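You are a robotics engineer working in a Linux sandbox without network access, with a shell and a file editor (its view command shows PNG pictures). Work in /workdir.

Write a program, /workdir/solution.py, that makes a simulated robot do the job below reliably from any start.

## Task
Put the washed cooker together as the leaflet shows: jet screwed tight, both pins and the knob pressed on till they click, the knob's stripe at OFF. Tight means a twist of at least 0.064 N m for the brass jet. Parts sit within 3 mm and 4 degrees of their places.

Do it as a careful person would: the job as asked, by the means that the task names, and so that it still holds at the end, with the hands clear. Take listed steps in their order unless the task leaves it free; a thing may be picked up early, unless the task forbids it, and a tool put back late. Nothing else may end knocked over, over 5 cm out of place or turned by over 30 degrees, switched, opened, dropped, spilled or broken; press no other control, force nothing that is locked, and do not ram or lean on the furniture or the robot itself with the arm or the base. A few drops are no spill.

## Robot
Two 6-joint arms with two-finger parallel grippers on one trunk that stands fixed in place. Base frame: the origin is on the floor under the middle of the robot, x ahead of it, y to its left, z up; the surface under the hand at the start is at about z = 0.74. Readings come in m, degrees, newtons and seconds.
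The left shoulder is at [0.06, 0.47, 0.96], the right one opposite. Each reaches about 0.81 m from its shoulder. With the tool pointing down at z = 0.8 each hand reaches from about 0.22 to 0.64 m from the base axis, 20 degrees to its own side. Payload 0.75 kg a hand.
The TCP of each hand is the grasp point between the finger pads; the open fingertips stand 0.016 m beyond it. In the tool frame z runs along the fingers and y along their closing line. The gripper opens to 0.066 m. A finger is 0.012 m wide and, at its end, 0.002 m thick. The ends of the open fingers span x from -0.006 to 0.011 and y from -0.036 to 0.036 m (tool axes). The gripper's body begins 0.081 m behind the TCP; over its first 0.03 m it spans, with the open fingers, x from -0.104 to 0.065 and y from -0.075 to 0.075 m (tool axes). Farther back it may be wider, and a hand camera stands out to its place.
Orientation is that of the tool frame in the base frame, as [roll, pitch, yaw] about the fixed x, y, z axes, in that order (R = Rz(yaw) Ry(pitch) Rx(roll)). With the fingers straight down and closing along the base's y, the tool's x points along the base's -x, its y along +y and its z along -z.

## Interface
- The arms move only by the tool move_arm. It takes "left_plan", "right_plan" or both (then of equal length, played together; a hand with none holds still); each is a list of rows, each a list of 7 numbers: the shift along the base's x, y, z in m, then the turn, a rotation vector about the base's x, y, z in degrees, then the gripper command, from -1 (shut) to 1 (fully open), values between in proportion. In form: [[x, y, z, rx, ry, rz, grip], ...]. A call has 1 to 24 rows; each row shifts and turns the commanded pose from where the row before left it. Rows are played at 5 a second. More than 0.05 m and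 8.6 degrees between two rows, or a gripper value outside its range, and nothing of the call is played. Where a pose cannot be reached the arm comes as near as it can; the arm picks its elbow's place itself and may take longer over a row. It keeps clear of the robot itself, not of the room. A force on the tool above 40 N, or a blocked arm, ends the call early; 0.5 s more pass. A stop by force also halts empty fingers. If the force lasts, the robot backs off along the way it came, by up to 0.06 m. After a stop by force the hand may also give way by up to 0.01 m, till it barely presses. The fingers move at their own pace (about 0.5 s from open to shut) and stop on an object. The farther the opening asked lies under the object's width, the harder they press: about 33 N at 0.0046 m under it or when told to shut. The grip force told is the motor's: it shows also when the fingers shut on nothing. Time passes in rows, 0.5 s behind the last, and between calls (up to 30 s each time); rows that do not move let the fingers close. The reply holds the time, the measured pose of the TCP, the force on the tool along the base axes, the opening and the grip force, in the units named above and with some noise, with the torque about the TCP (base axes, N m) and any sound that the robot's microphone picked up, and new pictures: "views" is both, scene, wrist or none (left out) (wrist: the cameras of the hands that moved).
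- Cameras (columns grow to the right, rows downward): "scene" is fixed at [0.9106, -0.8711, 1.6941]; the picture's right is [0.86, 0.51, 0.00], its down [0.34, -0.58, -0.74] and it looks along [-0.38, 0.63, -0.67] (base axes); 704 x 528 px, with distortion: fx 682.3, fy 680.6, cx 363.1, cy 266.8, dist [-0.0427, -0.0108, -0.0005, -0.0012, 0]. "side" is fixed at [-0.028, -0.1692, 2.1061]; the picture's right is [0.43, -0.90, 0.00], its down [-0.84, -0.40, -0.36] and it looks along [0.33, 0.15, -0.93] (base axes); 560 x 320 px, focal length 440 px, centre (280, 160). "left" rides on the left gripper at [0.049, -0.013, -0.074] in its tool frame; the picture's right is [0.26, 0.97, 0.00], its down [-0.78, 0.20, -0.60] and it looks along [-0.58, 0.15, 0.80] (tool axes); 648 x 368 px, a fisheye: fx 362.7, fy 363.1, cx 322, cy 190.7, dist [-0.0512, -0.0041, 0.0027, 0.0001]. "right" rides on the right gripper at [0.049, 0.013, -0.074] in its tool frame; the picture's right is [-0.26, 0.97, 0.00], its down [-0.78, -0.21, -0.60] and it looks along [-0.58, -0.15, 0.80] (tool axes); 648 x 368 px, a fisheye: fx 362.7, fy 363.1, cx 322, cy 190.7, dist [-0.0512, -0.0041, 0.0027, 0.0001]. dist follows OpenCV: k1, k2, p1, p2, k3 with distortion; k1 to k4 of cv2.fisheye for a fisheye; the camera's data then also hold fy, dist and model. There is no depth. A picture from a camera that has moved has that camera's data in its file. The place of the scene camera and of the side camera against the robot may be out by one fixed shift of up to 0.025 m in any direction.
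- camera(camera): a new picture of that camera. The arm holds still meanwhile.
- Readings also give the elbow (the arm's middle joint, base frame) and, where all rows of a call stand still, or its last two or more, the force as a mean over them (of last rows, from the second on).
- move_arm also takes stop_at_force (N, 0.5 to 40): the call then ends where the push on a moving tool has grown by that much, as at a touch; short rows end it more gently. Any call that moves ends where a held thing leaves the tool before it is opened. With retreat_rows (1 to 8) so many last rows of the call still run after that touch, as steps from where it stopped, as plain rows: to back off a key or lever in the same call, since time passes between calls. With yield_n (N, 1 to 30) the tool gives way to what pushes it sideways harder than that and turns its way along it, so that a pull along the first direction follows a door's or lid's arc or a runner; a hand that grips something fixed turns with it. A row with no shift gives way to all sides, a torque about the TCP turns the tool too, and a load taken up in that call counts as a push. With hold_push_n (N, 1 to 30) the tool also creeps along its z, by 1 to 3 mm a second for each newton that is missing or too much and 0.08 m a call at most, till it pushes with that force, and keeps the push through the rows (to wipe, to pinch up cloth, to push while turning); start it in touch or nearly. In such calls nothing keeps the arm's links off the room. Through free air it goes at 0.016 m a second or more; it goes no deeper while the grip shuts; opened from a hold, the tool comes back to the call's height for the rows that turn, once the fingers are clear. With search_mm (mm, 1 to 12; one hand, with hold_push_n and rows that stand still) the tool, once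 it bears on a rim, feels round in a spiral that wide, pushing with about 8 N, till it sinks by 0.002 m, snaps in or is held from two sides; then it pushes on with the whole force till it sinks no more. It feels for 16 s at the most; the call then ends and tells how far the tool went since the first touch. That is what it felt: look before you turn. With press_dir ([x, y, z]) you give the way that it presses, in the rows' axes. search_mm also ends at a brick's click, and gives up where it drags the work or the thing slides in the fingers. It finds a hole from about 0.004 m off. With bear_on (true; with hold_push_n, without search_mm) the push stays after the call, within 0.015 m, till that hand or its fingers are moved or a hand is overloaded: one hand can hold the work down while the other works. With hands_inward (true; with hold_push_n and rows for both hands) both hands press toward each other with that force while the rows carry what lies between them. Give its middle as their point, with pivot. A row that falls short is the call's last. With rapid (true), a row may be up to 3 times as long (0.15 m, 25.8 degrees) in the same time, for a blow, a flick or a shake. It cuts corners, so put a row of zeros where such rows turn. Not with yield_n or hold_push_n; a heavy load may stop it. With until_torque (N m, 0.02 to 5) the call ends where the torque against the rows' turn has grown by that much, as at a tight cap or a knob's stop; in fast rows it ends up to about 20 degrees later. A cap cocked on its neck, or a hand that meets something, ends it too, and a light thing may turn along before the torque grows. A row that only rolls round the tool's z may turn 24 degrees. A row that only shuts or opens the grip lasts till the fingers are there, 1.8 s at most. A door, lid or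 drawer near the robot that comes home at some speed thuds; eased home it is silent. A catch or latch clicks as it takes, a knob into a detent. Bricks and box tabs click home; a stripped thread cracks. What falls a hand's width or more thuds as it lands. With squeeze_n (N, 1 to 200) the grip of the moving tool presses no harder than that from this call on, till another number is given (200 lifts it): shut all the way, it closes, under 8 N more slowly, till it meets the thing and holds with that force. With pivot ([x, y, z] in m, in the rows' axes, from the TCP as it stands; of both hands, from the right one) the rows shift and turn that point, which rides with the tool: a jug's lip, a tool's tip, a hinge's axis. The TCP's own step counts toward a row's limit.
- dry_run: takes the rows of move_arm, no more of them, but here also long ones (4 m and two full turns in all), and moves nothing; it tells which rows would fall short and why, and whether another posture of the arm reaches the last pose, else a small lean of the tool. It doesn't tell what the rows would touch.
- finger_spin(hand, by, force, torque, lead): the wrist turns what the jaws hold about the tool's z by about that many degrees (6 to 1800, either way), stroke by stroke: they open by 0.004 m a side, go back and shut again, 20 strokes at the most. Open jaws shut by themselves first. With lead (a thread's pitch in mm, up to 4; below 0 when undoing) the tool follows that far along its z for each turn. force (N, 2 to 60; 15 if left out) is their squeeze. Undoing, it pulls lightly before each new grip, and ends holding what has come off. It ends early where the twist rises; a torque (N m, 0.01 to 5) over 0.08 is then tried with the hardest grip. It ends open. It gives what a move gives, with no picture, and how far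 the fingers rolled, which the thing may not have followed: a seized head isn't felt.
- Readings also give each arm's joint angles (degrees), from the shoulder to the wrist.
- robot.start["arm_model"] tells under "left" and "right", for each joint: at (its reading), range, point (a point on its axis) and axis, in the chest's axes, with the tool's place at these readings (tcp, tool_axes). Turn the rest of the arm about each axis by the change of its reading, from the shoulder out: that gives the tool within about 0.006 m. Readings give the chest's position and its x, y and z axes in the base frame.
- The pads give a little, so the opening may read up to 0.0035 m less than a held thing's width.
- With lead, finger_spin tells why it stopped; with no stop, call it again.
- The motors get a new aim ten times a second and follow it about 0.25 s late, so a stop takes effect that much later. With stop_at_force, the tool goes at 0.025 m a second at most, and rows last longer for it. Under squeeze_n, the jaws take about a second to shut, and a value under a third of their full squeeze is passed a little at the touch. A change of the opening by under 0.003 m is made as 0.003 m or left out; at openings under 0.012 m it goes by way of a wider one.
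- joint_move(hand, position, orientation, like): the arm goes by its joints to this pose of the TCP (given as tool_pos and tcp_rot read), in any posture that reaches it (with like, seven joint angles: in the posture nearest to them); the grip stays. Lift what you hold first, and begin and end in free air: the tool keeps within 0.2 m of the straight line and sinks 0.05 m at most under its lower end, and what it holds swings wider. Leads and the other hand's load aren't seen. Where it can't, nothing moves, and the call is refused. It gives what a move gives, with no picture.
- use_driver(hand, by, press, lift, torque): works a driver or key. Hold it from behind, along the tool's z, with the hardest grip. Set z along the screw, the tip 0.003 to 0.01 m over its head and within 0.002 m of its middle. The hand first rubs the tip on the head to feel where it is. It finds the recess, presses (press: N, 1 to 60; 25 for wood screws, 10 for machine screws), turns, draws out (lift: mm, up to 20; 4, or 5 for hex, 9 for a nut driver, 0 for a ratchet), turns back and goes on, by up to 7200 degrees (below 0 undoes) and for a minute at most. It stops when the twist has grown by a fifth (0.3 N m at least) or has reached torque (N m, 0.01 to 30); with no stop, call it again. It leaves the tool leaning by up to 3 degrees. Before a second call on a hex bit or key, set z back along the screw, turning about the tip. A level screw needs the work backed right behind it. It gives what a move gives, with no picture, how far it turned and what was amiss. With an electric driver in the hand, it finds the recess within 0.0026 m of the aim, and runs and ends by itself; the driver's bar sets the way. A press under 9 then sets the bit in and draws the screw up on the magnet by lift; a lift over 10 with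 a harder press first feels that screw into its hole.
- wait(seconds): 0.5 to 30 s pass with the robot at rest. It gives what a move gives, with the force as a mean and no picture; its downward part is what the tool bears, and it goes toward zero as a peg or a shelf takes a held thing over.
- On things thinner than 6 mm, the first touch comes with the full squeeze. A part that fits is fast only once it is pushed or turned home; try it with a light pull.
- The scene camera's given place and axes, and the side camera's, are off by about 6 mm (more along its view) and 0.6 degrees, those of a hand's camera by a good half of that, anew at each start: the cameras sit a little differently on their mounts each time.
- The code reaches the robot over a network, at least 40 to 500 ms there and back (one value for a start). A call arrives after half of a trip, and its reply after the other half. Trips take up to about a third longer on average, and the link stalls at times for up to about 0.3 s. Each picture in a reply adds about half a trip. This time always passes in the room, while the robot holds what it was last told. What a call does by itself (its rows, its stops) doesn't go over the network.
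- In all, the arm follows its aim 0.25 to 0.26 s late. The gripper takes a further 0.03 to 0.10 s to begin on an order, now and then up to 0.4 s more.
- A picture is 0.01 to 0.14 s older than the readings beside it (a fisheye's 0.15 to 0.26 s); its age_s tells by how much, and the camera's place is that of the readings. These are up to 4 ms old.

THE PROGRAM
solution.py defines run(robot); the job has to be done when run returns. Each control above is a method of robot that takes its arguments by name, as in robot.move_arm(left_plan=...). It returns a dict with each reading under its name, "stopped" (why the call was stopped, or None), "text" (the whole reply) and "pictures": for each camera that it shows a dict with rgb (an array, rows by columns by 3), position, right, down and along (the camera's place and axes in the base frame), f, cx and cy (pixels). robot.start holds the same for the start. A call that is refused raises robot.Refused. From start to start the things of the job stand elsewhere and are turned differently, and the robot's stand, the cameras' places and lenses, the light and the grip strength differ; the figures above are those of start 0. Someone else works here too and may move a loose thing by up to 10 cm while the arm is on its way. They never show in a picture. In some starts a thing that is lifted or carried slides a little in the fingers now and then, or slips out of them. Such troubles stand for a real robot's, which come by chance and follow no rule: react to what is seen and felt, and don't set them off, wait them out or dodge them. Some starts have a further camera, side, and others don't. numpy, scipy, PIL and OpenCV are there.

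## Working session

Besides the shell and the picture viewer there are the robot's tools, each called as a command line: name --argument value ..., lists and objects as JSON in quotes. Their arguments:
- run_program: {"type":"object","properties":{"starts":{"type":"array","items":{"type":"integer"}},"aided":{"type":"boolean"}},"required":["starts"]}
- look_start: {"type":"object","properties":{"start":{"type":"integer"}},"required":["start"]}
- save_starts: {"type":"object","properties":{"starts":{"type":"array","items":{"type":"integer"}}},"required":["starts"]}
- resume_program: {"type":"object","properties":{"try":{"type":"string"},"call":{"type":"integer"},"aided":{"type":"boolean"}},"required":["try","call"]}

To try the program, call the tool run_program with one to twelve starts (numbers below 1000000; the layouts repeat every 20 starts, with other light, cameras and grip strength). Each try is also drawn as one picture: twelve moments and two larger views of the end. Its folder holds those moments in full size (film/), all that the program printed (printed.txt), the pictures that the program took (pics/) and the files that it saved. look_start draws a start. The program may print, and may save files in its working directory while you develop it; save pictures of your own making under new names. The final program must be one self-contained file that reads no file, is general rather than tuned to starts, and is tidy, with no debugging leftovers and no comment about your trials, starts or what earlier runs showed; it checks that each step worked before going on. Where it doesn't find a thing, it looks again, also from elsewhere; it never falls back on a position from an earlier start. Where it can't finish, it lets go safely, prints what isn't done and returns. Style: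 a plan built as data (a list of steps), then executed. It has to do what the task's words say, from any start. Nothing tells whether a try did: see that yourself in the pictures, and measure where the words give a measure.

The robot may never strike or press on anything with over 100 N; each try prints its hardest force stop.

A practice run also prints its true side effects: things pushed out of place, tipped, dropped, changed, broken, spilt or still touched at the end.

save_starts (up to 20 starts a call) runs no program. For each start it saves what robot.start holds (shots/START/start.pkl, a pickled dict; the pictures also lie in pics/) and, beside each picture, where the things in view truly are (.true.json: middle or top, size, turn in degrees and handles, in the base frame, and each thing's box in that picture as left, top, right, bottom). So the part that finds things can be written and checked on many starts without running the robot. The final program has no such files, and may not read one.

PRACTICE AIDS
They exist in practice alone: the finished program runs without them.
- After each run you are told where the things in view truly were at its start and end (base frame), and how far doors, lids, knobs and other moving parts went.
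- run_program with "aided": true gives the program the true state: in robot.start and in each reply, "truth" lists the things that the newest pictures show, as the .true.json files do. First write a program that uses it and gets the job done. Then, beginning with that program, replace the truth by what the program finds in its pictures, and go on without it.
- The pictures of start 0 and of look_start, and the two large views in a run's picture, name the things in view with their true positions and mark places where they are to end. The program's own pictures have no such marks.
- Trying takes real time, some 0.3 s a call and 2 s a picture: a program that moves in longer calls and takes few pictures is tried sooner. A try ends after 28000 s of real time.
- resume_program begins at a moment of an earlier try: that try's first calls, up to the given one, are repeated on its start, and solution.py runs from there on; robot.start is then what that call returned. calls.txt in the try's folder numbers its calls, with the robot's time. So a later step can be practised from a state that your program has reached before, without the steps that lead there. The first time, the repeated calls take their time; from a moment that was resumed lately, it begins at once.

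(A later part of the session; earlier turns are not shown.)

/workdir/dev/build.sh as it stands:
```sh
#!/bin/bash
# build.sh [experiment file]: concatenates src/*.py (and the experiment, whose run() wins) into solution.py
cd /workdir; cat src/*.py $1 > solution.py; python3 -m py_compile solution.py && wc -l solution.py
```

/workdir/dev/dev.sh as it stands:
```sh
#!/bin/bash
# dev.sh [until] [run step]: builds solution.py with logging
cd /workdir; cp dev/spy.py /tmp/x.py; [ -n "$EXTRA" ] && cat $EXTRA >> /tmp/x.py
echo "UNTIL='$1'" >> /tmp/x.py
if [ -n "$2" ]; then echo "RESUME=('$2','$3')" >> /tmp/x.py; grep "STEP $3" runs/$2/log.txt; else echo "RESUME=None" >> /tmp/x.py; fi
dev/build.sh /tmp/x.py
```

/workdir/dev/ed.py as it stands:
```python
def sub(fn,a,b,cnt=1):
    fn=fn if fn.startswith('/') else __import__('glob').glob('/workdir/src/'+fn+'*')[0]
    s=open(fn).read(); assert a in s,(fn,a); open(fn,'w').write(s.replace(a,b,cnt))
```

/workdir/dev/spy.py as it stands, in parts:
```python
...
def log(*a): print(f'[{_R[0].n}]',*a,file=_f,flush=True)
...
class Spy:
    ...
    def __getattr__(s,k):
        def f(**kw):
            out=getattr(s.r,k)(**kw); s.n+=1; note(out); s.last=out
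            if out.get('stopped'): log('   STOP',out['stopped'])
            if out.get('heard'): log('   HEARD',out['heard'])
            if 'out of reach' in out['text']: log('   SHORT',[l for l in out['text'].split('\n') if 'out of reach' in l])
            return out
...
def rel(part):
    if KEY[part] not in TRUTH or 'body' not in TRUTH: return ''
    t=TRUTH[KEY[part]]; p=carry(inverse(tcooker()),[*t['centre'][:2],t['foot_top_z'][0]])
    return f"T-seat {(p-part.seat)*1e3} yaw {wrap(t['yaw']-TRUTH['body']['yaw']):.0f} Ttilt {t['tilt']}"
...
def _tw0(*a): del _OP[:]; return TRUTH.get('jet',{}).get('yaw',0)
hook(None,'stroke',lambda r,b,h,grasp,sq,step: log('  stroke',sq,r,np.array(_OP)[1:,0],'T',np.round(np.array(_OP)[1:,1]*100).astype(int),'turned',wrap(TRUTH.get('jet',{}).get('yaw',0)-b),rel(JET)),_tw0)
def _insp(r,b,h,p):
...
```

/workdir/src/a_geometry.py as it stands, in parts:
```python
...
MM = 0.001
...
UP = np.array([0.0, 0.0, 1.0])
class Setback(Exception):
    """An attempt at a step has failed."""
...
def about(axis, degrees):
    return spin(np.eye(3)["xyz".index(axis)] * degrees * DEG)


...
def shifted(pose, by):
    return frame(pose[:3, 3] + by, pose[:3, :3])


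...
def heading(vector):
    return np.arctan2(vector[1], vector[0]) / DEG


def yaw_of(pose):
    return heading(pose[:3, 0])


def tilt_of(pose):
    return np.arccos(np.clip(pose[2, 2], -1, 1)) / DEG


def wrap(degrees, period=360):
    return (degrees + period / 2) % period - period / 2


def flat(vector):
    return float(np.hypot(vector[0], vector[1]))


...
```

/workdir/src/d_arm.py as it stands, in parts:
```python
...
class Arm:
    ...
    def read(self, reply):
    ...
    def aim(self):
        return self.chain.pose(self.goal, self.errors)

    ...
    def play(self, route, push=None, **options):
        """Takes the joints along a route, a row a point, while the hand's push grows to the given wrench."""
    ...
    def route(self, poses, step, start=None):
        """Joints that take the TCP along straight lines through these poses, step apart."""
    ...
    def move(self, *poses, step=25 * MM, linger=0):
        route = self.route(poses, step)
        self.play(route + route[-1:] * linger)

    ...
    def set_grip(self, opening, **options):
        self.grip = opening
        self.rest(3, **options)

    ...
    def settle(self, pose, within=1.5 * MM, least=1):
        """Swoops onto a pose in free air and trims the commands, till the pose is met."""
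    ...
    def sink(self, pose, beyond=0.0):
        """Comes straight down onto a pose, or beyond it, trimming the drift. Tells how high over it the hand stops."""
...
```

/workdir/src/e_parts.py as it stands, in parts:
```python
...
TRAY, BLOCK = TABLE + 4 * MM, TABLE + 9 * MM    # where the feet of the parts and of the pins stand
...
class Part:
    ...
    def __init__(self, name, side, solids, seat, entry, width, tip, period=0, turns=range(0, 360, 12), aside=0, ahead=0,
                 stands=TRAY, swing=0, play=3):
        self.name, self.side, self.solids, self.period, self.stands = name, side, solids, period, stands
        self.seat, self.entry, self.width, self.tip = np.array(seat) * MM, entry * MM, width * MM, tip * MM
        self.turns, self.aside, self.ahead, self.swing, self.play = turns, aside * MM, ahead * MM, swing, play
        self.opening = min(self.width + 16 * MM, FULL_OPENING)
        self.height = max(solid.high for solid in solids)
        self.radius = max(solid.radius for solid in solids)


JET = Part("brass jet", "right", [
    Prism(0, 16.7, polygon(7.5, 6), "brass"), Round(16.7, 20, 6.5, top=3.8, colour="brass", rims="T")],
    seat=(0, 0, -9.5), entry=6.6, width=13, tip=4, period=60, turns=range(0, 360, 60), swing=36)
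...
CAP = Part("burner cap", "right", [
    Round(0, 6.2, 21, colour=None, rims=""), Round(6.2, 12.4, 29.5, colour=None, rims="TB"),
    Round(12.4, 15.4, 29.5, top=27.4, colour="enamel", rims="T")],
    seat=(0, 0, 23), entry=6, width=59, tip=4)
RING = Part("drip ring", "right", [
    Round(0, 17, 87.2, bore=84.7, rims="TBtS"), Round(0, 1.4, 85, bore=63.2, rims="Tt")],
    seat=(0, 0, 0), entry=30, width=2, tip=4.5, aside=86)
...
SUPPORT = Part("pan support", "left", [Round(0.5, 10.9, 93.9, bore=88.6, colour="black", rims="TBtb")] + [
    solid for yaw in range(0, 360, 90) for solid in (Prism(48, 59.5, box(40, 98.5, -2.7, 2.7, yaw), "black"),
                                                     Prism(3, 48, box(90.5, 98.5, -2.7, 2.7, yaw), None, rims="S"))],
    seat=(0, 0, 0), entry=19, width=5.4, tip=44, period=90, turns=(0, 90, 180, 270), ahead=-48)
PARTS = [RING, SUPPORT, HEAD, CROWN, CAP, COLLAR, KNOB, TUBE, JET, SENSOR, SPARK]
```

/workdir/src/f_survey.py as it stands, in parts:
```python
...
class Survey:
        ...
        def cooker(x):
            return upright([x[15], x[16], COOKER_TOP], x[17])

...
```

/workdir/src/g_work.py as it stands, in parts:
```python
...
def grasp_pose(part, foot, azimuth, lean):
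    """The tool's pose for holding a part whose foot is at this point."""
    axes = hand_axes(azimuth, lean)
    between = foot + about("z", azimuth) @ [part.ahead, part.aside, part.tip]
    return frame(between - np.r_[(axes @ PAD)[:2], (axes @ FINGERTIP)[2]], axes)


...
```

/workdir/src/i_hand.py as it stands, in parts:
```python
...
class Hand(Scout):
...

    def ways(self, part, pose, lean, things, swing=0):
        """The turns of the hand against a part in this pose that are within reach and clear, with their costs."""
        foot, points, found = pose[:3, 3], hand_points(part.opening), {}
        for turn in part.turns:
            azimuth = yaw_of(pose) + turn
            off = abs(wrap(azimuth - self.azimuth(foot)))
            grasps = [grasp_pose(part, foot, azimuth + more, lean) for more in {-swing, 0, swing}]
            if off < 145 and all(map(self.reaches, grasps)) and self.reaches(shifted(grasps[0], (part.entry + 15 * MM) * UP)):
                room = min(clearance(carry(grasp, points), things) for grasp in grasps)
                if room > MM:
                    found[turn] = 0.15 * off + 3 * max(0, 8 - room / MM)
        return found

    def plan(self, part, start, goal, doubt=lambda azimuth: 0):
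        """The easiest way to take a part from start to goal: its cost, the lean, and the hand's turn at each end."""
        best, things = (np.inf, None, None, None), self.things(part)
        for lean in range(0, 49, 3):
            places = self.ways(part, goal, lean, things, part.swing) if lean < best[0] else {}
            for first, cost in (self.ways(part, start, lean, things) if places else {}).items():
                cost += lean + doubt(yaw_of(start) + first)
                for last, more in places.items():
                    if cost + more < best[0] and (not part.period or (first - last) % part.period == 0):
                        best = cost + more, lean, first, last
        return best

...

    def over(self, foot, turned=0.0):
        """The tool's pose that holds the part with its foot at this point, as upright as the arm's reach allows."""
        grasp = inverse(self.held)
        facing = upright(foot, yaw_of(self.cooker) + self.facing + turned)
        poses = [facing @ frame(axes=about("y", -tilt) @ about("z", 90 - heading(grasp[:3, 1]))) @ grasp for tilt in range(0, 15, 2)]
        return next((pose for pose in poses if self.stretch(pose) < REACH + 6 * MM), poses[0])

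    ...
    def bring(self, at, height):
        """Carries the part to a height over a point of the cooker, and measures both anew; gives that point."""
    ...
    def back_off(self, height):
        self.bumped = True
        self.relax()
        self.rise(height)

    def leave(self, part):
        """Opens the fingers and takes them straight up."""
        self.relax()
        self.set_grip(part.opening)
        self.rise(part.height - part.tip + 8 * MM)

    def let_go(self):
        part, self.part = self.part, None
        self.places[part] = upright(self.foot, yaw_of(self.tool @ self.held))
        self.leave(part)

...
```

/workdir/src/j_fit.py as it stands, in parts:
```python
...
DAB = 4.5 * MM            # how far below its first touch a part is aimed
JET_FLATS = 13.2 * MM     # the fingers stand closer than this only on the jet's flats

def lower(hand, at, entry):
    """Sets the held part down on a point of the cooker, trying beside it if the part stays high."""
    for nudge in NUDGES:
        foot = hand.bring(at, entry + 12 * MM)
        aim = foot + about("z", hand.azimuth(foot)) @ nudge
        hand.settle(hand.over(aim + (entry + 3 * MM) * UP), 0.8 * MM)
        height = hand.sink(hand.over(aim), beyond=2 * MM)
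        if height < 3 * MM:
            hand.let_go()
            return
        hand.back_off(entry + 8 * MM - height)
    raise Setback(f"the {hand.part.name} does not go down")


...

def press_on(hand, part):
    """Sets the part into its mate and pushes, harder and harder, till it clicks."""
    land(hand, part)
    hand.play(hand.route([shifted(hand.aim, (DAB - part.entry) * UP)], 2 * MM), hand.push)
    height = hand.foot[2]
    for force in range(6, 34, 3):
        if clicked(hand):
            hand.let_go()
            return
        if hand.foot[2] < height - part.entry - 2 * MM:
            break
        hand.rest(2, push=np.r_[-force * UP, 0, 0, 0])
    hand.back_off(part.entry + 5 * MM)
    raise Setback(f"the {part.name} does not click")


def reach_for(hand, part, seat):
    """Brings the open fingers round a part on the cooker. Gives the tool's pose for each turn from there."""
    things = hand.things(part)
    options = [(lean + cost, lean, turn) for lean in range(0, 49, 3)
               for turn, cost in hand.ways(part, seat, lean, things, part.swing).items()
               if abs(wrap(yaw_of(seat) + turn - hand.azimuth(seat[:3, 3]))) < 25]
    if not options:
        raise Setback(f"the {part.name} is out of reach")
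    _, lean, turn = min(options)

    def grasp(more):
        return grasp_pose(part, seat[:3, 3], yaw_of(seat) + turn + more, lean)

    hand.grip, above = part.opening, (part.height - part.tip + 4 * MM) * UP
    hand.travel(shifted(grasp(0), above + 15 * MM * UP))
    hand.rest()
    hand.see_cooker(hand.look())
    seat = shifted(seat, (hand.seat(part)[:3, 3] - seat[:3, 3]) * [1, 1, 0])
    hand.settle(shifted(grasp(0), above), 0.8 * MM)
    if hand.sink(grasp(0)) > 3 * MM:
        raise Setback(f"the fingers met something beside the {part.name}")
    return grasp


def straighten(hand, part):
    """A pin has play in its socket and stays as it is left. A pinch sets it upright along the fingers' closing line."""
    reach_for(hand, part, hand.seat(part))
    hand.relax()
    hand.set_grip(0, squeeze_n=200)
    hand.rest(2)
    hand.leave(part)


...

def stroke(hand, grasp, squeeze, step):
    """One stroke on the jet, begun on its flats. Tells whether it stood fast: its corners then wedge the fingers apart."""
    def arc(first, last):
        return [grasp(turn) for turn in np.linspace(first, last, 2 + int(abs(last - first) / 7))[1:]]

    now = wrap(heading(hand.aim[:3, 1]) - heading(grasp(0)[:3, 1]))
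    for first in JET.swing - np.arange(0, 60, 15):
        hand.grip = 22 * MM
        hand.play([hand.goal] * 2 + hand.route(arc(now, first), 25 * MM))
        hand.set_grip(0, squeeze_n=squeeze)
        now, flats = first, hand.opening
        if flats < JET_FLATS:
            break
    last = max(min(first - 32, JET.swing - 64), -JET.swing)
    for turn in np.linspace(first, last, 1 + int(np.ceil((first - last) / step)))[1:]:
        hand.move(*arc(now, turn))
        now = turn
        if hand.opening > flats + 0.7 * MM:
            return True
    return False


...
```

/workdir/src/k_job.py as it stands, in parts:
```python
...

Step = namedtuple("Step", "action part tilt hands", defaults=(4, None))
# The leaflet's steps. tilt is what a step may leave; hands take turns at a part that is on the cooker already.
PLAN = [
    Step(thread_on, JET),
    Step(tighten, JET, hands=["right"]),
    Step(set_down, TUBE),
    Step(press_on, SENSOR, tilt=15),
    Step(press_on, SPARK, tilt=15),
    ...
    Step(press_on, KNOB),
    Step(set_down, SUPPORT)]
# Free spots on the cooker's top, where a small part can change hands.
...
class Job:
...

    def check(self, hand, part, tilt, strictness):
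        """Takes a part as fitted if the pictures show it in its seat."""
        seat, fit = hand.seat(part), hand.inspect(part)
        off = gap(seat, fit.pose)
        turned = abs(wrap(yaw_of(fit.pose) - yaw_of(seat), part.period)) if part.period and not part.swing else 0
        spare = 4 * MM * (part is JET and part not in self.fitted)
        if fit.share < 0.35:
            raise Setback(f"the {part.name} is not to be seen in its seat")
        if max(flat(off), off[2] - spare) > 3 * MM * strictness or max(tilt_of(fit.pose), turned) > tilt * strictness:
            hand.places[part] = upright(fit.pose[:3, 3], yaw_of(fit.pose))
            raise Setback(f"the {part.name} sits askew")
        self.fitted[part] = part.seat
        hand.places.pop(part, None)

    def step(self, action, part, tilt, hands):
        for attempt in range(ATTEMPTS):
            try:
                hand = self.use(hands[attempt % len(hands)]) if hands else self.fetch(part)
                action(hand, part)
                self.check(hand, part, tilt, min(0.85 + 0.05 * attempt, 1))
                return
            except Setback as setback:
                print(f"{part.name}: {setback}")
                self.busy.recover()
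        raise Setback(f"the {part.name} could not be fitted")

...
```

```bash
cd /workdir; cut -c1-420 runs/035_start3/log.txt
```

```text
[125] STEP jetT 123s
[128]   see_cooker True [0.1 0.3 0.  0.  0.  0. ] 278/0.64
[129]   settle 1 [ 0.7 -0.1 -0.1 -0.2 -0.  -0.1]
[134]   sink [-0.7  0.   0.3  0.2 -0.  -0.1] F [1.9, 2.0, 3.0] 278/0.64
[137]    seen [-0.7  0.3  0.8] yaw err 0.4 131/0.81
[139]   stroke 0 open 13.9 13.9 T -0.09 0.03 at -36 turned -75.0 T-seat [ 0.3 -0.9  3. ] yaw 117 Ttilt 0 
[142]   stroke 1 open 13.9 13.9 T 0.01 0.1 at -36 turned -71.0 T-seat [ 0.3 -0.9  3. ] yaw 46 Ttilt 0 
[145]   stroke 2 open 13.9 13.9 T -0.01 0.08 at -36 turned -73.0 T-seat [ 0.3 -0.9  2. ] yaw -27 Ttilt 0 
[148]    seen [-0.5  0.2  1.3] yaw err 0.7 122/0.79
[150]   stroke 3 open 13.5 13.5 T 0.0 0.06 at -36 turned -72.0 T-seat [ 0.3 -0.9  2. ] yaw -99 Ttilt 0 
[153]   stroke 4 open 13.9 13.9 T -0.12 0.12 at -36 turned -72.0 T-seat [ 0.3 -0.9  2. ] yaw -171 Ttilt 0 
[156]   stroke 5 open 13.5 13.5 T -0.01 0.12 at -36 turned -72.0 T-seat [ 0.3 -0.9  2. ] yaw 117 Ttilt 0 
[159]    seen [-0.7  0.1  0.9] yaw err 0.8 117/0.76
[161]   stroke 6 open 13.9 13.9 T -0.02 0.13 at -36 turned -72.0 T-seat [ 0.3 -0.9  2. ] yaw 45 Ttilt 0 
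[164]   stroke 7 open 13.9 13.9 T -0.03 0.1 at -36 turned -74.0 T-seat [ 0.3 -0.9  1. ] yaw -29 Ttilt 0 
[167]   stroke 8 open 13.5 13.5 T 0.02 0.09 at -36 turned -72.0 T-seat [ 0.3 -0.9  1. ] yaw -101 Ttilt 0 
[170]    seen [-0.7  0.4  1.2] yaw err -0.9 111/0.71
[172]   stroke 9 open 13.9 13.9 T 0.06 0.13 at -36 turned -72.0 T-seat [ 0.3 -0.9  1. ] yaw -173 Ttilt 0 
[175]   stroke 10 open 13.5 13.5 T -0.02 0.12 at -36 turned -73.0 T-seat [ 0.3 -0.9  1. ] yaw 114 Ttilt 0 
[178]   stroke 11 open 13.9 13.9 T -0.03 0.08 at -36 turned -71.0 T-seat [ 0.3 -0.9  1. ] yaw 43 Ttilt 0 
[181]    seen [-0.6  0.2  0.7] yaw err 0.6 120/0.78
[183]   stroke 12 open 13.9 13.9 T 0.0 0.12 at -36 turned -74.0 T-seat [ 0.3 -0.9  0. ] yaw -31 Ttilt 0 
[186]   stroke 13 open 13.9 13.9 T -0.02 0.08 at -36 turned -71.0 T-seat [ 0.3 -0.9  0. ] yaw -102 Ttilt 0 
[189]   stroke 14 open 13.9 13.9 T 0.03 0.14 at -36 turned -31.0 T-seat [ 0.3 -0.9  0. ] yaw -133 Ttilt 0 
[192]    seen [-0.6  0.5  1.2] yaw err 0.6 112/0.72
[194]    STOP stopped in row 3 (right hand): the torque grew by the amount asked; the commanded pose is now the measured one
[194]   stroke 15 open 13.9 13.5 T -0.06 -0.14 at 15 turned 0.0 T-seat [ 0.3 -0.9  0. ] yaw -133 Ttilt 0 stopped in row 3 (right hand): the torque grew by the amount asked; the commanded pose is now the measured one | t: 371.6
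left_tool_pos: [0.3337, 0.4015, 0.9686]
left_tcp_rot: [179.2, 0.7, 166.2]
left_contact_force: [-0.3, 0.1, 0.4]
left_torque: [0.01, 0.03, -0.02]
left_opening: 0.0657
left_finger_force: 0.1
left_joint angles: [14.6, -12.0, 0.0, 121.0, -0.9, 70.4, 1.1]
left_elbow: [0.056, 0.471, 1.266]
right_t
[197]    seen [-0.5  0.1  1.5] yaw err 0.1 111/0.74
[199]    STOP stopped in row 5 (right hand): the torque grew by the amount asked; the commanded pose is now the measured one
[199]   stroke 16 open 12.2 9.2 T -0.05 -0.11 at 13 turned 0.0 T-seat [ 0.3 -0.9  0. ] yaw -133 Ttilt 0 stopped in row 5 (right hand): the torque grew by the amount asked; the commanded pose is now the measured one | t: 377.7
left_tool_pos: [0.3337, 0.4015, 0.9686]
left_tcp_rot: [179.2, 0.7, 166.2]
left_contact_force: [-0.6, 0.1, 0.2]
left_torque: [0.01, -0.01, 0.02]
left_opening: 0.0657
left_finger_force: 0.1
left_joint angles: [14.6, -12.0, 0.0, 121.0, -0.9, 70.4, 1.1]
left_elbow: [0.056, 0.471, 1.266]
right_t
[202]    seen [-0.6  0.1  1.5] yaw err 0.3 101/0.72
[203]    STOP stopped in row 3 (right hand): the held thing left the tool; the commanded pose is now the measured one
[203]   RECOVER <run_path>.Setback: stopped in row 3 (right hand): the held thing left the tool; the commanded pose is now the measured one
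[209]   see_cooker True [-0.2 -0.5  0.   0.   0.  -0.1] 291/0.67
[212]   settle 3 [ 0.  -0.5  0.8 -0.2  0.1 -0.1]
[218]   sink [-0.2 -0.5 -0.6  0.2 -0.2 -0.1] F [2.7, 3.0, 2.0] 291/0.67
[221]    seen [-0.3  0.7  1.4] yaw err 0.5 123/0.80
[223]    STOP stopped in row 3 (right hand): the torque grew by the amount asked; the commanded pose is now the measured one
[223]   stroke 0 open 12.2 12.2 T -0.1 -0.18 at 32 turned 0.0 T-seat [ 0.3 -0.9  0. ] yaw -133 Ttilt 0 stopped in row 3 (right hand): the torque grew by the amount asked; the commanded pose is now the measured one | t: 412.3
left_tool_pos: [0.3337, 0.4015, 0.9686]
left_tcp_rot: [179.2, 0.7, 166.2]
left_contact_force: [-0.8, -0.5, 1.4]
left_torque: [0.01, 0.02, 0.02]
left_opening: 0.0657
left_finger_force: 0.1
left_joint angles: [14.6, -12.0, 0.0, 121.0, -0.9, 70.4, 1.1]
left_elbow: [0.056, 0.471, 1.266]
right_t
[226]    STOP stopped in row 3 (right hand): the torque grew by the amount asked; the commanded pose is now the measured one
[226]   stroke 1 open 12.9 12.2 T -0.07 -0.12 at 31 turned 0.0 T-seat [ 0.3 -0.9  0. ] yaw -133 Ttilt 0 stopped in row 3 (right hand): the torque grew by the amount asked; the commanded pose is now the measured one | t: 416.5
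left_tool_pos: [0.3337, 0.4015, 0.9686]
left_tcp_rot: [179.2, 0.7, 166.2]
left_contact_force: [0.5, -0.3, 0.0]
left_torque: [-0.01, -0.02, 0.0]
left_opening: 0.0657
left_finger_force: 0.0
left_joint angles: [14.6, -12.0, 0.0, 121.0, -0.9, 70.4, 1.1]
left_elbow: [0.056, 0.471, 1.266]
right_t
[229]    STOP stopped in row 5 (right hand): the torque grew by the amount asked; the commanded pose is now the measured one
[229]   stroke 2 open 13.9 13.9 T -0.04 -0.1 at 8 turned 0.0 T-seat [ 0.3 -0.9  0. ] yaw -133 Ttilt 0 stopped in row 5 (right hand): the torque grew by the amount asked; the commanded pose is now the measured one | t: 421.3
left_tool_pos: [0.3337, 0.4015, 0.9686]
left_tcp_rot: [179.2, 0.7, 166.2]
left_contact_force: [0.7, -0.5, 0.0]
left_torque: [0.01, 0.01, -0.02]
left_opening: 0.0657
left_finger_force: 0.0
left_joint angles: [14.6, -12.0, 0.0, 121.0, -0.9, 70.4, 1.1]
left_elbow: [0.056, 0.471, 1.266]
right_t
[232]    seen [-0.4  0.5  1.5] yaw err 0.8 126/0.82
[234]    STOP stopped in row 3 (right hand): the torque grew by the amount asked; the commanded pose is now the measured one
[234]   stroke 3 open 12.9 12.2 T -0.21 -0.14 at 31 turned 0.0 T-seat [ 0.3 -0.9  0. ] yaw -133 Ttilt 0 stopped in row 3 (right hand): the torque grew by the amount asked; the commanded pose is now the measured one | t: 426.8
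left_tool_pos: [0.3337, 0.4015, 0.9686]
left_tcp_rot: [179.2, 0.7, 166.2]
left_contact_force: [-0.4, -0.4, 0.4]
left_torque: [0.01, -0.01, 0.03]
left_opening: 0.0657
left_finger_force: 0.0
left_joint angles: [14.6, -12.0, 0.0, 121.0, -0.9, 70.4, 1.1]
left_elbow: [0.056, 0.471, 1.266]
right_
[237]   stroke 4 open 13.9 13.9 T -0.02 0.11 at -35 turned 0.0 T-seat [ 0.3 -0.9  0. ] yaw -133 Ttilt 0 
[240]    STOP stopped in row 6 (right hand): the torque grew by the amount asked; the commanded pose is now the measured one
[240]   stroke 5 open 13.9 13.9 T 0.04 -0.15 at 11 turned 0.0 T-seat [ 0.3 -0.9  0. ] yaw -133 Ttilt 0 stopped in row 6 (right hand): the torque grew by the amount asked; the commanded pose is now the measured one | t: 441.0
left_tool_pos: [0.3337, 0.4015, 0.9686]
left_tcp_rot: [179.2, 0.7, 166.2]
left_contact_force: [0.1, -0.5, -0.5]
left_torque: [0.0, -0.01, -0.02]
left_opening: 0.0657
left_finger_force: 0.0
left_joint angles: [14.6, -12.0, 0.0, 121.0, -0.9, 70.4, 1.1]
left_elbow: [0.056, 0.471, 1.266]
right_
[243]    seen [-0.4  0.6  1.3] yaw err 0.9 120/0.81
[245]    STOP stopped in row 3 (right hand): the torque grew by the amount asked; the commanded pose is now the measured one
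[245]   stroke 6 open 13.2 12.5 T 0.05 -0.13 at 30 turned 0.0 T-seat [ 0.3 -0.9  0. ] yaw -133 Ttilt 0 stopped in row 3 (right hand): the torque grew by the amount asked; the commanded pose is now the measured one | t: 447.0
left_tool_pos: [0.3337, 0.4015, 0.9686]
left_tcp_rot: [179.2, 0.7, 166.2]
left_contact_force: [-0.1, -0.9, 0.5]
left_torque: [0.01, -0.01, -0.01]
left_opening: 0.0657
left_finger_force: 0.0
left_joint angles: [14.6, -12.0, 0.0, 121.0, -0.9, 70.4, 1.1]
left_elbow: [0.056, 0.471, 1.266]
right
[248]    STOP stopped in row 6 (right hand): the torque grew by the amount asked; the commanded pose is now the measured one
[248]   stroke 7 open 13.9 13.9 T -0.03 -0.17 at 11 turned 0.0 T-seat [ 0.3 -0.9  0. ] yaw -133 Ttilt 0 stopped in row 6 (right hand): the torque grew by the amount asked; the commanded pose is now the measured one | t: 452.0
left_tool_pos: [0.3337, 0.4015, 0.9686]
left_tcp_rot: [179.2, 0.7, 166.2]
left_contact_force: [-0.1, -0.6, 0.0]
left_torque: [0.05, -0.02, 0.01]
left_opening: 0.0657
left_finger_force: 0.1
left_joint angles: [14.6, -12.0, 0.0, 121.0, -0.9, 70.4, 1.1]
left_elbow: [0.056, 0.471, 1.266]
right_
[251]    STOP stopped in row 3 (right hand): the torque grew by the amount asked; the commanded pose is now the measured one
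[251]   stroke 8 open 12.5 12.2 T -0.04 -0.18 at 32 turned 0.0 T-seat [ 0.3 -0.9  0. ] yaw -133 Ttilt 0 stopped in row 3 (right hand): the torque grew by the amount asked; the commanded pose is now the measured one | t: 456.2
left_tool_pos: [0.3337, 0.4015, 0.9686]
left_tcp_rot: [179.2, 0.7, 166.2]
left_contact_force: [-0.6, 0.7, 0.3]
left_torque: [0.0, 0.0, -0.05]
left_opening: 0.0657
left_finger_force: 0.0
left_joint angles: [14.6, -12.0, 0.0, 121.0, -0.9, 70.4, 1.1]
left_elbow: [0.056, 0.471, 1.266]
right_too
[254]    seen [-0.5  0.3  1.5] yaw err 1.2 125/0.81
[256]    STOP stopped in row 5 (right hand): the torque grew by the amount asked; the commanded pose is now the measured one
[256]   stroke 9 open 13.9 13.9 T 0.01 -0.15 at 13 turned 0.0 T-seat [ 0.3 -0.9  0. ] yaw -133 Ttilt 0 stopped in row 5 (right hand): the torque grew by the amount asked; the commanded pose is now the measured one | t: 462.7
left_tool_pos: [0.3337, 0.4015, 0.9686]
left_tcp_rot: [179.2, 0.7, 166.2]
left_contact_force: [0.3, -0.2, -1.1]
left_torque: [0.05, -0.01, -0.02]
left_opening: 0.0657
left_finger_force: 0.1
left_joint angles: [14.6, -12.0, 0.0, 121.0, -0.9, 70.4, 1.1]
left_elbow: [0.056, 0.471, 1.266]
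right
[259]    STOP stopped in row 3 (right hand): the torque grew by the amount asked; the commanded pose is now the measured one
[259]   stroke 10 open 12.5 12.2 T 0.0 -0.16 at 32 turned 0.0 T-seat [ 0.3 -0.9  0. ] yaw -133 Ttilt 0 stopped in row 3 (right hand): the torque grew by the amount asked; the commanded pose is now the measured one | t: 467.5
left_tool_pos: [0.3337, 0.4015, 0.9686]
left_tcp_rot: [179.2, 0.7, 166.2]
left_contact_force: [0.2, -0.1, -0.1]
left_torque: [-0.02, 0.02, 0.02]
left_opening: 0.0657
left_finger_force: 0.1
left_joint angles: [14.6, -12.0, 0.0, 121.0, -0.9, 70.4, 1.1]
left_elbow: [0.056, 0.471, 1.266]
right_
[262]    STOP stopped in row 3 (right hand): the torque grew by the amount asked; the commanded pose is now the measured one
[262]   stroke 11 open 12.5 12.2 T -0.06 -0.17 at 32 turned 0.0 T-seat [ 0.3 -0.9  0. ] yaw -133 Ttilt 0 stopped in row 3 (right hand): the torque grew by the amount asked; the commanded pose is now the measured one | t: 471.6
left_tool_pos: [0.3337, 0.4015, 0.9686]
left_tcp_rot: [179.2, 0.7, 166.2]
left_contact_force: [-0.1, -0.3, -0.6]
left_torque: [-0.02, -0.01, 0.02]
left_opening: 0.0657
left_finger_force: 0.1
left_joint angles: [14.6, -12.0, 0.0, 121.0, -0.9, 70.4, 1.1]
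left_elbow: [0.056, 0.471, 1.266]
righ
[265]    seen [-0.8  0.3  1.6] yaw err 0.7 109/0.76
[267]    STOP stopped in row 6 (right hand): the torque grew by the amount asked; the commanded pose is now the measured one
[267]   stroke 12 open 13.9 13.9 T -0.04 -0.2 at 11 turned 0.0 T-seat [ 0.3 -0.9  0. ] yaw -133 Ttilt 0 stopped in row 6 (right hand): the torque grew by the amount asked; the commanded pose is now the measured one | t: 477.9
left_tool_pos: [0.3337, 0.4015, 0.9686]
left_tcp_rot: [179.2, 0.7, 166.2]
left_contact_force: [0.1, -0.8, 0.6]
left_torque: [-0.01, 0.0, 0.0]
left_opening: 0.0657
left_finger_force: 0.0
left_joint angles: [14.6, -12.0, 0.0, 121.0, -0.9, 70.4, 1.1]
left_elbow: [0.056, 0.471, 1.266]
right_too
[270]    STOP stopped in row 3 (right hand): the torque grew by the amount asked; the commanded pose is now the measured one
[270]   stroke 13 open 12.9 12.2 T -0.17 -0.15 at 31 turned 0.0 T-seat [ 0.3 -0.9  0. ] yaw -133 Ttilt 0 stopped in row 3 (right hand): the torque grew by the amount asked; the commanded pose is now the measured one | t: 482.2
left_tool_pos: [0.3337, 0.4015, 0.9686]
left_tcp_rot: [179.2, 0.7, 166.2]
left_contact_force: [0.5, 0.8, -0.2]
left_torque: [0.0, 0.01, 0.0]
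left_opening: 0.0657
left_finger_force: 0.0
left_joint angles: [14.6, -12.0, 0.0, 121.0, -0.9, 70.4, 1.1]
left_elbow: [0.056, 0.471, 1.266]
right_tool
[273]    STOP stopped in row 5 (right hand): the torque grew by the amount asked; the commanded pose is now the measured one
[273]   stroke 14 open 13.9 13.9 T -0.05 -0.15 at 12 turned 0.0 T-seat [ 0.3 -0.9  0. ] yaw -133 Ttilt 0 stopped in row 5 (right hand): the torque grew by the amount asked; the commanded pose is now the measured one | t: 486.8
left_tool_pos: [0.3337, 0.4015, 0.9686]
left_tcp_rot: [179.2, 0.7, 166.2]
left_contact_force: [0.6, 0.8, -0.3]
left_torque: [-0.02, -0.03, 0.05]
left_opening: 0.0657
left_finger_force: 0.1
left_joint angles: [14.6, -12.0, 0.0, 121.0, -0.9, 70.4, 1.1]
left_elbow: [0.056, 0.471, 1.266]
right_
[276]    seen [-0.5  0.6  1. ] yaw err 1.1 113/0.73
[278]    STOP stopped in row 3 (right hand): the torque grew by the amount asked; the commanded pose is now the measured one
[278]   stroke 15 open 13.9 13.5 T 0.0 -0.16 at 15 turned 0.0 T-seat [ 0.3 -0.9  0. ] yaw -133 Ttilt 0 stopped in row 3 (right hand): the torque grew by the amount asked; the commanded pose is now the measured one | t: 492.9
left_tool_pos: [0.3337, 0.4015, 0.9686]
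left_tcp_rot: [179.2, 0.7, 166.2]
left_contact_force: [0.7, -0.2, 0.6]
left_torque: [-0.02, -0.03, 0.03]
left_opening: 0.0657
left_finger_force: 0.0
left_joint angles: [14.6, -12.0, 0.0, 121.0, -0.9, 70.4, 1.1]
left_elbow: [0.056, 0.471, 1.266]
right_
[281]    seen [-0.8  0.2  1.4] yaw err 0.5 98/0.76
[283]    STOP stopped in row 3 (right hand): the torque grew by the amount asked; the commanded pose is now the measured one
[283]   stroke 16 open 12.9 13.2 T 0.03 -0.12 at 19 turned 0.0 T-seat [ 0.3 -0.9  0. ] yaw -133 Ttilt 0 stopped in row 3 (right hand): the torque grew by the amount asked; the commanded pose is now the measured one | t: 498.0
left_tool_pos: [0.3337, 0.4015, 0.9686]
left_tcp_rot: [179.2, 0.7, 166.2]
left_contact_force: [0.1, 0.2, 0.1]
left_torque: [0.01, -0.01, -0.01]
left_opening: 0.0657
left_finger_force: 0.1
left_joint angles: [14.6, -12.0, 0.0, 121.0, -0.9, 70.4, 1.1]
left_elbow: [0.056, 0.471, 1.266]
right_t
[286]    seen [-0.9  0.7  1.6] yaw err 1.0 113/0.72
[288]    STOP stopped in row 3 (right hand): the torque grew by the amount asked; the commanded pose is now the measured one
[288]   stroke 17 open 12.9 13.2 T 0.04 -0.06 at 18 turned 0.0 T-seat [ 0.3 -0.9  0. ] yaw -133 Ttilt 0 stopped in row 3 (right hand): the torque grew by the amount asked; the commanded pose is now the measured one | t: 503.4
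left_tool_pos: [0.3337, 0.4015, 0.9686]
left_tcp_rot: [179.2, 0.7, 166.2]
left_contact_force: [-0.4, -0.4, 1.8]
left_torque: [0.0, 0.0, -0.02]
left_opening: 0.0657
left_finger_force: 0.1
left_joint angles: [14.6, -12.0, 0.0, 121.0, -0.9, 70.4, 1.1]
left_elbow: [0.056, 0.471, 1.266]
right_to
[291]    seen [-0.5  0.4  1.6] yaw err 0.8 114/0.73
[293]    STOP stopped in row 4 (right hand): the torque grew by the amount asked; the commanded pose is now the measured one
[293]   stroke 18 open 13.9 13.5 T -0.05 -0.13 at 14 turned 0.0 T-seat [ 0.3 -0.9  0. ] yaw -133 Ttilt 0 stopped in row 4 (right hand): the torque grew by the amount asked; the commanded pose is now the measured one | t: 509.7
left_tool_pos: [0.3337, 0.4015, 0.9686]
left_tcp_rot: [179.2, 0.7, 166.2]
left_contact_force: [0.7, 0.1, -0.5]
left_torque: [0.01, -0.01, -0.02]
left_opening: 0.0657
left_finger_force: 0.0
left_joint angles: [14.6, -12.0, 0.0, 121.0, -0.9, 70.4, 1.1]
left_elbow: [0.056, 0.471, 1.266]
right_
[296]    seen [-0.8  0.5  1.5] yaw err 1.0 102/0.75
[298]   stroke 19 open 13.9 13.9 T -0.03 0.2 at -19 turned 0.0 T-seat [ 0.3 -0.9  0. ] yaw -133 Ttilt 0 
[301]    seen [-0.8  0.6  1.2] yaw err 0.5 109/0.71
[303]   stroke 20 open 13.5 12.9 T 0.04 0.16 at -20 turned 0.0 T-seat [ 0.3 -0.9  0. ] yaw -133 Ttilt 0 
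[306]    seen [-0.8  0.7  1.4] yaw err 1.1 110/0.71
[308]   stroke 21 open 13.5 12.9 T 0.03 0.1 at -20 turned 0.0 T-seat [ 0.3 -0.9  0. ] yaw -133 Ttilt 0 
[311]    seen [-0.7  0.7  1.3] yaw err 0.9 112/0.72
[313]    STOP stopped in row 3 (right hand): the torque grew by the amount asked; the commanded pose is now the measured one
[313]   stroke 22 open 13.9 13.5 T -0.16 -0.14 at 15 turned 0.0 T-seat [ 0.3 -0.9  0. ] yaw -133 Ttilt 0 stopped in row 3 (right hand): the torque grew by the amount asked; the commanded pose is now the measured one | t: 553.3
left_tool_pos: [0.3337, 0.4015, 0.9686]
left_tcp_rot: [179.2, 0.7, 166.2]
left_contact_force: [0.9, -0.7, 0.1]
left_torque: [0.01, 0.01, 0.0]
left_opening: 0.0657
left_finger_force: 0.0
left_joint angles: [14.6, -12.0, 0.0, 121.0, -0.9, 70.4, 1.1]
left_elbow: [0.056, 0.471, 1.266]
right_too
[316]    seen [-0.9  0.8  1.2] yaw err 1.2 108/0.73
[318]    STOP stopped in row 3 (right hand): the torque grew by the amount asked; the commanded pose is now the measured one
[318]   stroke 23 open 13.2 13.5 T 0.09 -0.07 at 15 turned 0.0 T-seat [ 0.3 -0.9  0. ] yaw -133 Ttilt 0 stopped in row 3 (right hand): the torque grew by the amount asked; the commanded pose is now the measured one | t: 559.2
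left_tool_pos: [0.3337, 0.4015, 0.9686]
left_tcp_rot: [179.2, 0.7, 166.2]
left_contact_force: [0.2, -0.3, -0.6]
left_torque: [-0.02, -0.01, -0.01]
left_opening: 0.0657
left_finger_force: 0.2
left_joint angles: [14.6, -12.0, 0.0, 121.0, -0.9, 70.4, 1.1]
left_elbow: [0.056, 0.471, 1.266]
righ
[321]    seen [-0.6  0.7  1.5] yaw err 1.6 110/0.76
[323]    STOP stopped in row 3 (right hand): the torque grew by the amount asked; the commanded pose is now the measured one
[323]   stroke 24 open 13.5 13.5 T -0.1 -0.18 at 18 turned 0.0 T-seat [ 0.3 -0.9  0. ] yaw -133 Ttilt 0 stopped in row 3 (right hand): the torque grew by the amount asked; the commanded pose is now the measured one | t: 564.2
left_tool_pos: [0.3337, 0.4015, 0.9686]
left_tcp_rot: [179.2, 0.7, 166.2]
left_contact_force: [-0.5, -0.8, 0.6]
left_torque: [-0.02, 0.0, 0.0]
left_opening: 0.0657
left_finger_force: 0.1
left_joint angles: [14.6, -12.0, 0.0, 121.0, -0.9, 70.4, 1.1]
left_elbow: [0.056, 0.471, 1.266]
right_to
[326]    seen [-1.   0.6  1.3] yaw err 1.2 106/0.72
[328]    STOP stopped in row 4 (right hand): the torque grew by the amount asked; the commanded pose is now the measured one
[328]   stroke 25 open 13.9 13.9 T -0.05 -0.14 at 13 turned 0.0 T-seat [ 0.3 -0.9  0. ] yaw -133 Ttilt 0 stopped in row 4 (right hand): the torque grew by the amount asked; the commanded pose is now the measured one | t: 570.5
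left_tool_pos: [0.3337, 0.4015, 0.9686]
left_tcp_rot: [179.2, 0.7, 166.2]
left_contact_force: [-1.4, -0.5, -0.2]
left_torque: [0.01, -0.02, 0.02]
left_opening: 0.0657
left_finger_force: 0.1
left_joint angles: [14.6, -12.0, 0.0, 121.0, -0.9, 70.4, 1.1]
left_elbow: [0.056, 0.471, 1.266]
right
[331]   left T-seat [ 0.3 -0.9  0. ] yaw -133 Ttilt 0 -> T-seat [ 0.3 -0.9  0. ] yaw -133 Ttilt 0
[337]   inspect [-0.1 -0.   0.1] [-0.1  0.5  3.2] 149/0.74 cooker 313/0.76 284/0. | T-seat [ 0.3 -0.9  0. ] yaw -133 Ttilt 0
[337] END 517s
```

```bash
cd /workdir/dev
cat > /tmp/v.py <<'E'
from ed import sub
import re
s=open('/workdir/src/j_fit.py').read()
a=s.index('def stroke(')
s=s[:a]+'''def stroke(hand, grasp, first):
    """Grips the jet anew at this turn of the hand and screws it on; tells whether the twist grew to TIGHT."""
    def arc(start, end):
        return hand.route([grasp(turn) for turn in np.linspace(start, end, 2 + int(abs(end - start) / 7))[1:]], 25 * MM)

    hand.grip = 24 * MM
    hand.play([hand.goal] * 2 + arc(wrap(heading(hand.aim[:3, 1]) - heading(grasp(0)[:3, 1])), first))
    hand.set_grip(0, squeeze_n=24)
    if abs(hand.opening - JET.width) > 3 * MM:
        raise Setback(f"the fingers missed the {JET.name}")
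    try:
        hand.play(arc(first, -JET.swing), until_torque=TIGHT)
    except Setback as stop:
        if "torque" in str(stop):
            return True
        raise
    return False


def tighten(hand, part):
    """Screws the jet down till it has stood fast against three strokes."""
    grasp, stops = reach_for(hand, part), 0
    for count in range(36):
        stops += stroke(hand, grasp, part.swing - 8 * (count % 3))
        if stops == 3:
            hand.leave(part)
            return
    raise Setback(f"the {part.name} does not get tight")
'''
open('/workdir/src/j_fit.py','w').write(s)
sub('j_',"JET_FLATS = 13.2 * MM     # the fingers stand closer than this only on the jet's flats","TIGHT = 0.08              # N m")
sub('j_','''def reach_for(hand, part, seat):
    """Brings the open fingers round a part on the cooker. Gives the tool's pose for each turn from there."""
    things = hand.things(part)''','''def reach_for(hand, part):
    """Brings the open fingers round a part on the cooker. Gives the tool's pose for each turn from there."""
    seat, things = hand.seat(part), hand.things(part)''')
sub('j_',"    seat = shifted(seat, (hand.seat(part)[:3, 3] - seat[:3, 3]) * [1, 1, 0])\n","    seat[:3, 3] = hand.seat(part)[:3, 3]\n")
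sub('j_',"hand.grip, above = part.opening, (part.height - part.tip + 4 * MM) * UP","hand.grip, above = part.opening, (part.height - part.tip + 6 * MM) * UP")
sub('j_',"reach_for(hand, part, hand.seat(part))","reach_for(hand, part)")
sub('j_','''def press_on(hand, part):''','''def hinge_on(hand, part):
    """Sets a wide ring over its snug mate like a lid: the far edge first, then drawn back against it and levelled."""
    for aside in (0, 1.5, -1.5, 3, -3):
        foot = hand.bring(part.seat, part.entry + 22 * MM)
        axes = about("z", yaw_of(hand.cooker) + hand.facing)

        def pose(ahead, over, dip):
            return hand.over(foot + axes @ [ahead, aside, over] * MM + part.entry * UP, dip=dip)

        hand.settle(pose(3, 15, part.dip), 1 * MM)
        hand.move(pose(3, 3, part.dip), pose(-2.5, 3, part.dip), pose(-2.5, -7, 0), step=1.5 * MM)
        height = hand.foot[2] - foot[2]
        if height < part.entry - 3 * MM:
            height = hand.sink(hand.over(foot), beyond=2 * MM)
        if height < 4 * MM:
            hand.let_go()
            return
        hand.back_off(part.entry + 12 * MM - height)
    raise Setback(f"the {part.name} does not go down")


def press_on(hand, part):''')
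sub('j_',"        if height < 3 * MM:\n            hand.let_go()","        if height < (4 if hand.part is CAP else 3) * MM:\n            hand.let_go()")
sub('i_',"def over(self, foot, turned=0.0):","def over(self, foot, turned=0.0, dip=0.0):")
sub('i_','about("y", -tilt)','about("y", dip - tilt)')
sub('i_',"for more in {-swing, 0, swing}]","for more in {-swing, 0, swing}]\n            grasps += [grasp_pose(part, foot + part.entry * UP, azimuth, lean - dip)] if dip else []")
sub('i_',"def ways(self, part, pose, lean, things, swing=0):","def ways(self, part, pose, lean, things, swing=0, dip=0):")
sub('i_',"self.ways(part, goal, lean, things, part.swing)","self.ways(part, goal, lean, things, part.swing, part.dip)")
sub('e_',"stands=TRAY, swing=0, play=3):","stands=TRAY, swing=0, dip=0, play=3):")
sub('e_',"        self.opening = min(","        self.dip = dip\n        self.opening = min(")
sub('e_',"turns=(0, 90, 180, 270), ahead=-48)","turns=(0, 90, 180, 270), ahead=-48, dip=6)")
sub('e_',"entry=6, width=59, tip=4)","entry=6, width=59, tip=5)")
sub('k_',"Step(set_down, SUPPORT)","Step(hinge_on, SUPPORT)")
sub('k_','''Step = namedtuple("Step", "action part tilt hands", defaults=(4, None))
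# The leaflet's steps. tilt is what a step may leave; hands take turns at a part that is on the cooker already.''','''Step = namedtuple("Step", "action part tilt high hands", defaults=(4, 3, None))
# The leaflet's steps. tilt (degrees) and high (mm over the seat) are what a step may leave.
# hands take turns at a part that is on the cooker already.''')
sub('k_',"Step(thread_on, JET),","Step(thread_on, JET, high=6),")
sub('k_','Step(tighten, JET, hands','Step(tighten, JET, high=1.5, hands')
sub('k_',"def check(self, hand, part, tilt, strictness):","def check(self, hand, part, tilt, high, strictness):")
sub('k_',"        spare = 4 * MM * (part is JET and part not in self.fitted)\n","")
sub('k_',"if max(flat(off), off[2] - spare) > 3 * MM * strictness or max(tilt_of(fit.pose), turned) > tilt * strictness:","if max(flat(off) / (3 * MM), off[2] / (high * MM), tilt_of(fit.pose) / tilt, turned / 4) > strictness:")
sub('k_',"def step(self, action, part, tilt, hands):","def step(self, action, part, tilt, high, hands):")
sub('k_',"self.check(hand, part, tilt, min(","self.check(hand, part, tilt, high, min(")
s=open('/workdir/dev/spy.py').read()
s=s.replace("lambda r,b,h,grasp,sq,step: log('  stroke',sq,r,","lambda r,b,h,grasp,first: log('  stroke',first,r,")
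s=s.replace("if out.get('stopped'): log('   STOP',out['stopped'])","if out.get('stopped'): log('   STOP',out['stopped'][:80])")
open('/workdir/dev/spy.py','w').write(s)
E
python3 - < /tmp/v.py
cat > /tmp/e36.py <<'E'

_hinge = hinge_on
def hinge_on(hand, part):
    real = hand.let_go
    for bias in [(0,0),(2,0),(-2,0),(0,2),(0,-2),(1.5,1.5),(1.5,-1.5),(0,0)]:
        foot = hand.bring(part.seat, part.entry + 22 * MM)
        axes = about("z", yaw_of(hand.cooker) + hand.facing)
        def pose(ahead, over, dip):
            return hand.over(foot + axes @ [ahead + bias[0], bias[1], over] * MM + part.entry * UP, dip=dip)
        hand.settle(pose(3, 15, part.dip), 1 * MM)
        log('BIAS', bias, rel(part), 'ring', rel(RING))
        for p in [(3, 3, part.dip), (-2.5, 3, part.dip), (-2.5, -7, 0)]:
            hand.move(pose(*p), step=1.5 * MM)
            log('    at', p, axes.T @ (hand.foot - foot) * 1e3, hand.reply['left_contact_force'], rel(part), 'ring', rel(RING)[7:24])
        height = hand.foot[2] - foot[2]
        if height < part.entry - 3 * MM:
            height = hand.sink(hand.over(foot), beyond=2 * MM)
        log('RESULT', bias, round(height*1e3,1), rel(part))
        hand.back_off(part.entry + 12 * MM - height)
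    _hinge(hand, part)
PLAN[:] = [Step(set_down, RING), Step(hinge_on, SUPPORT)]
E
cd ..; EXTRA=/tmp/e36.py dev/dev.sh supp
```

```text
1741 solution.py
```

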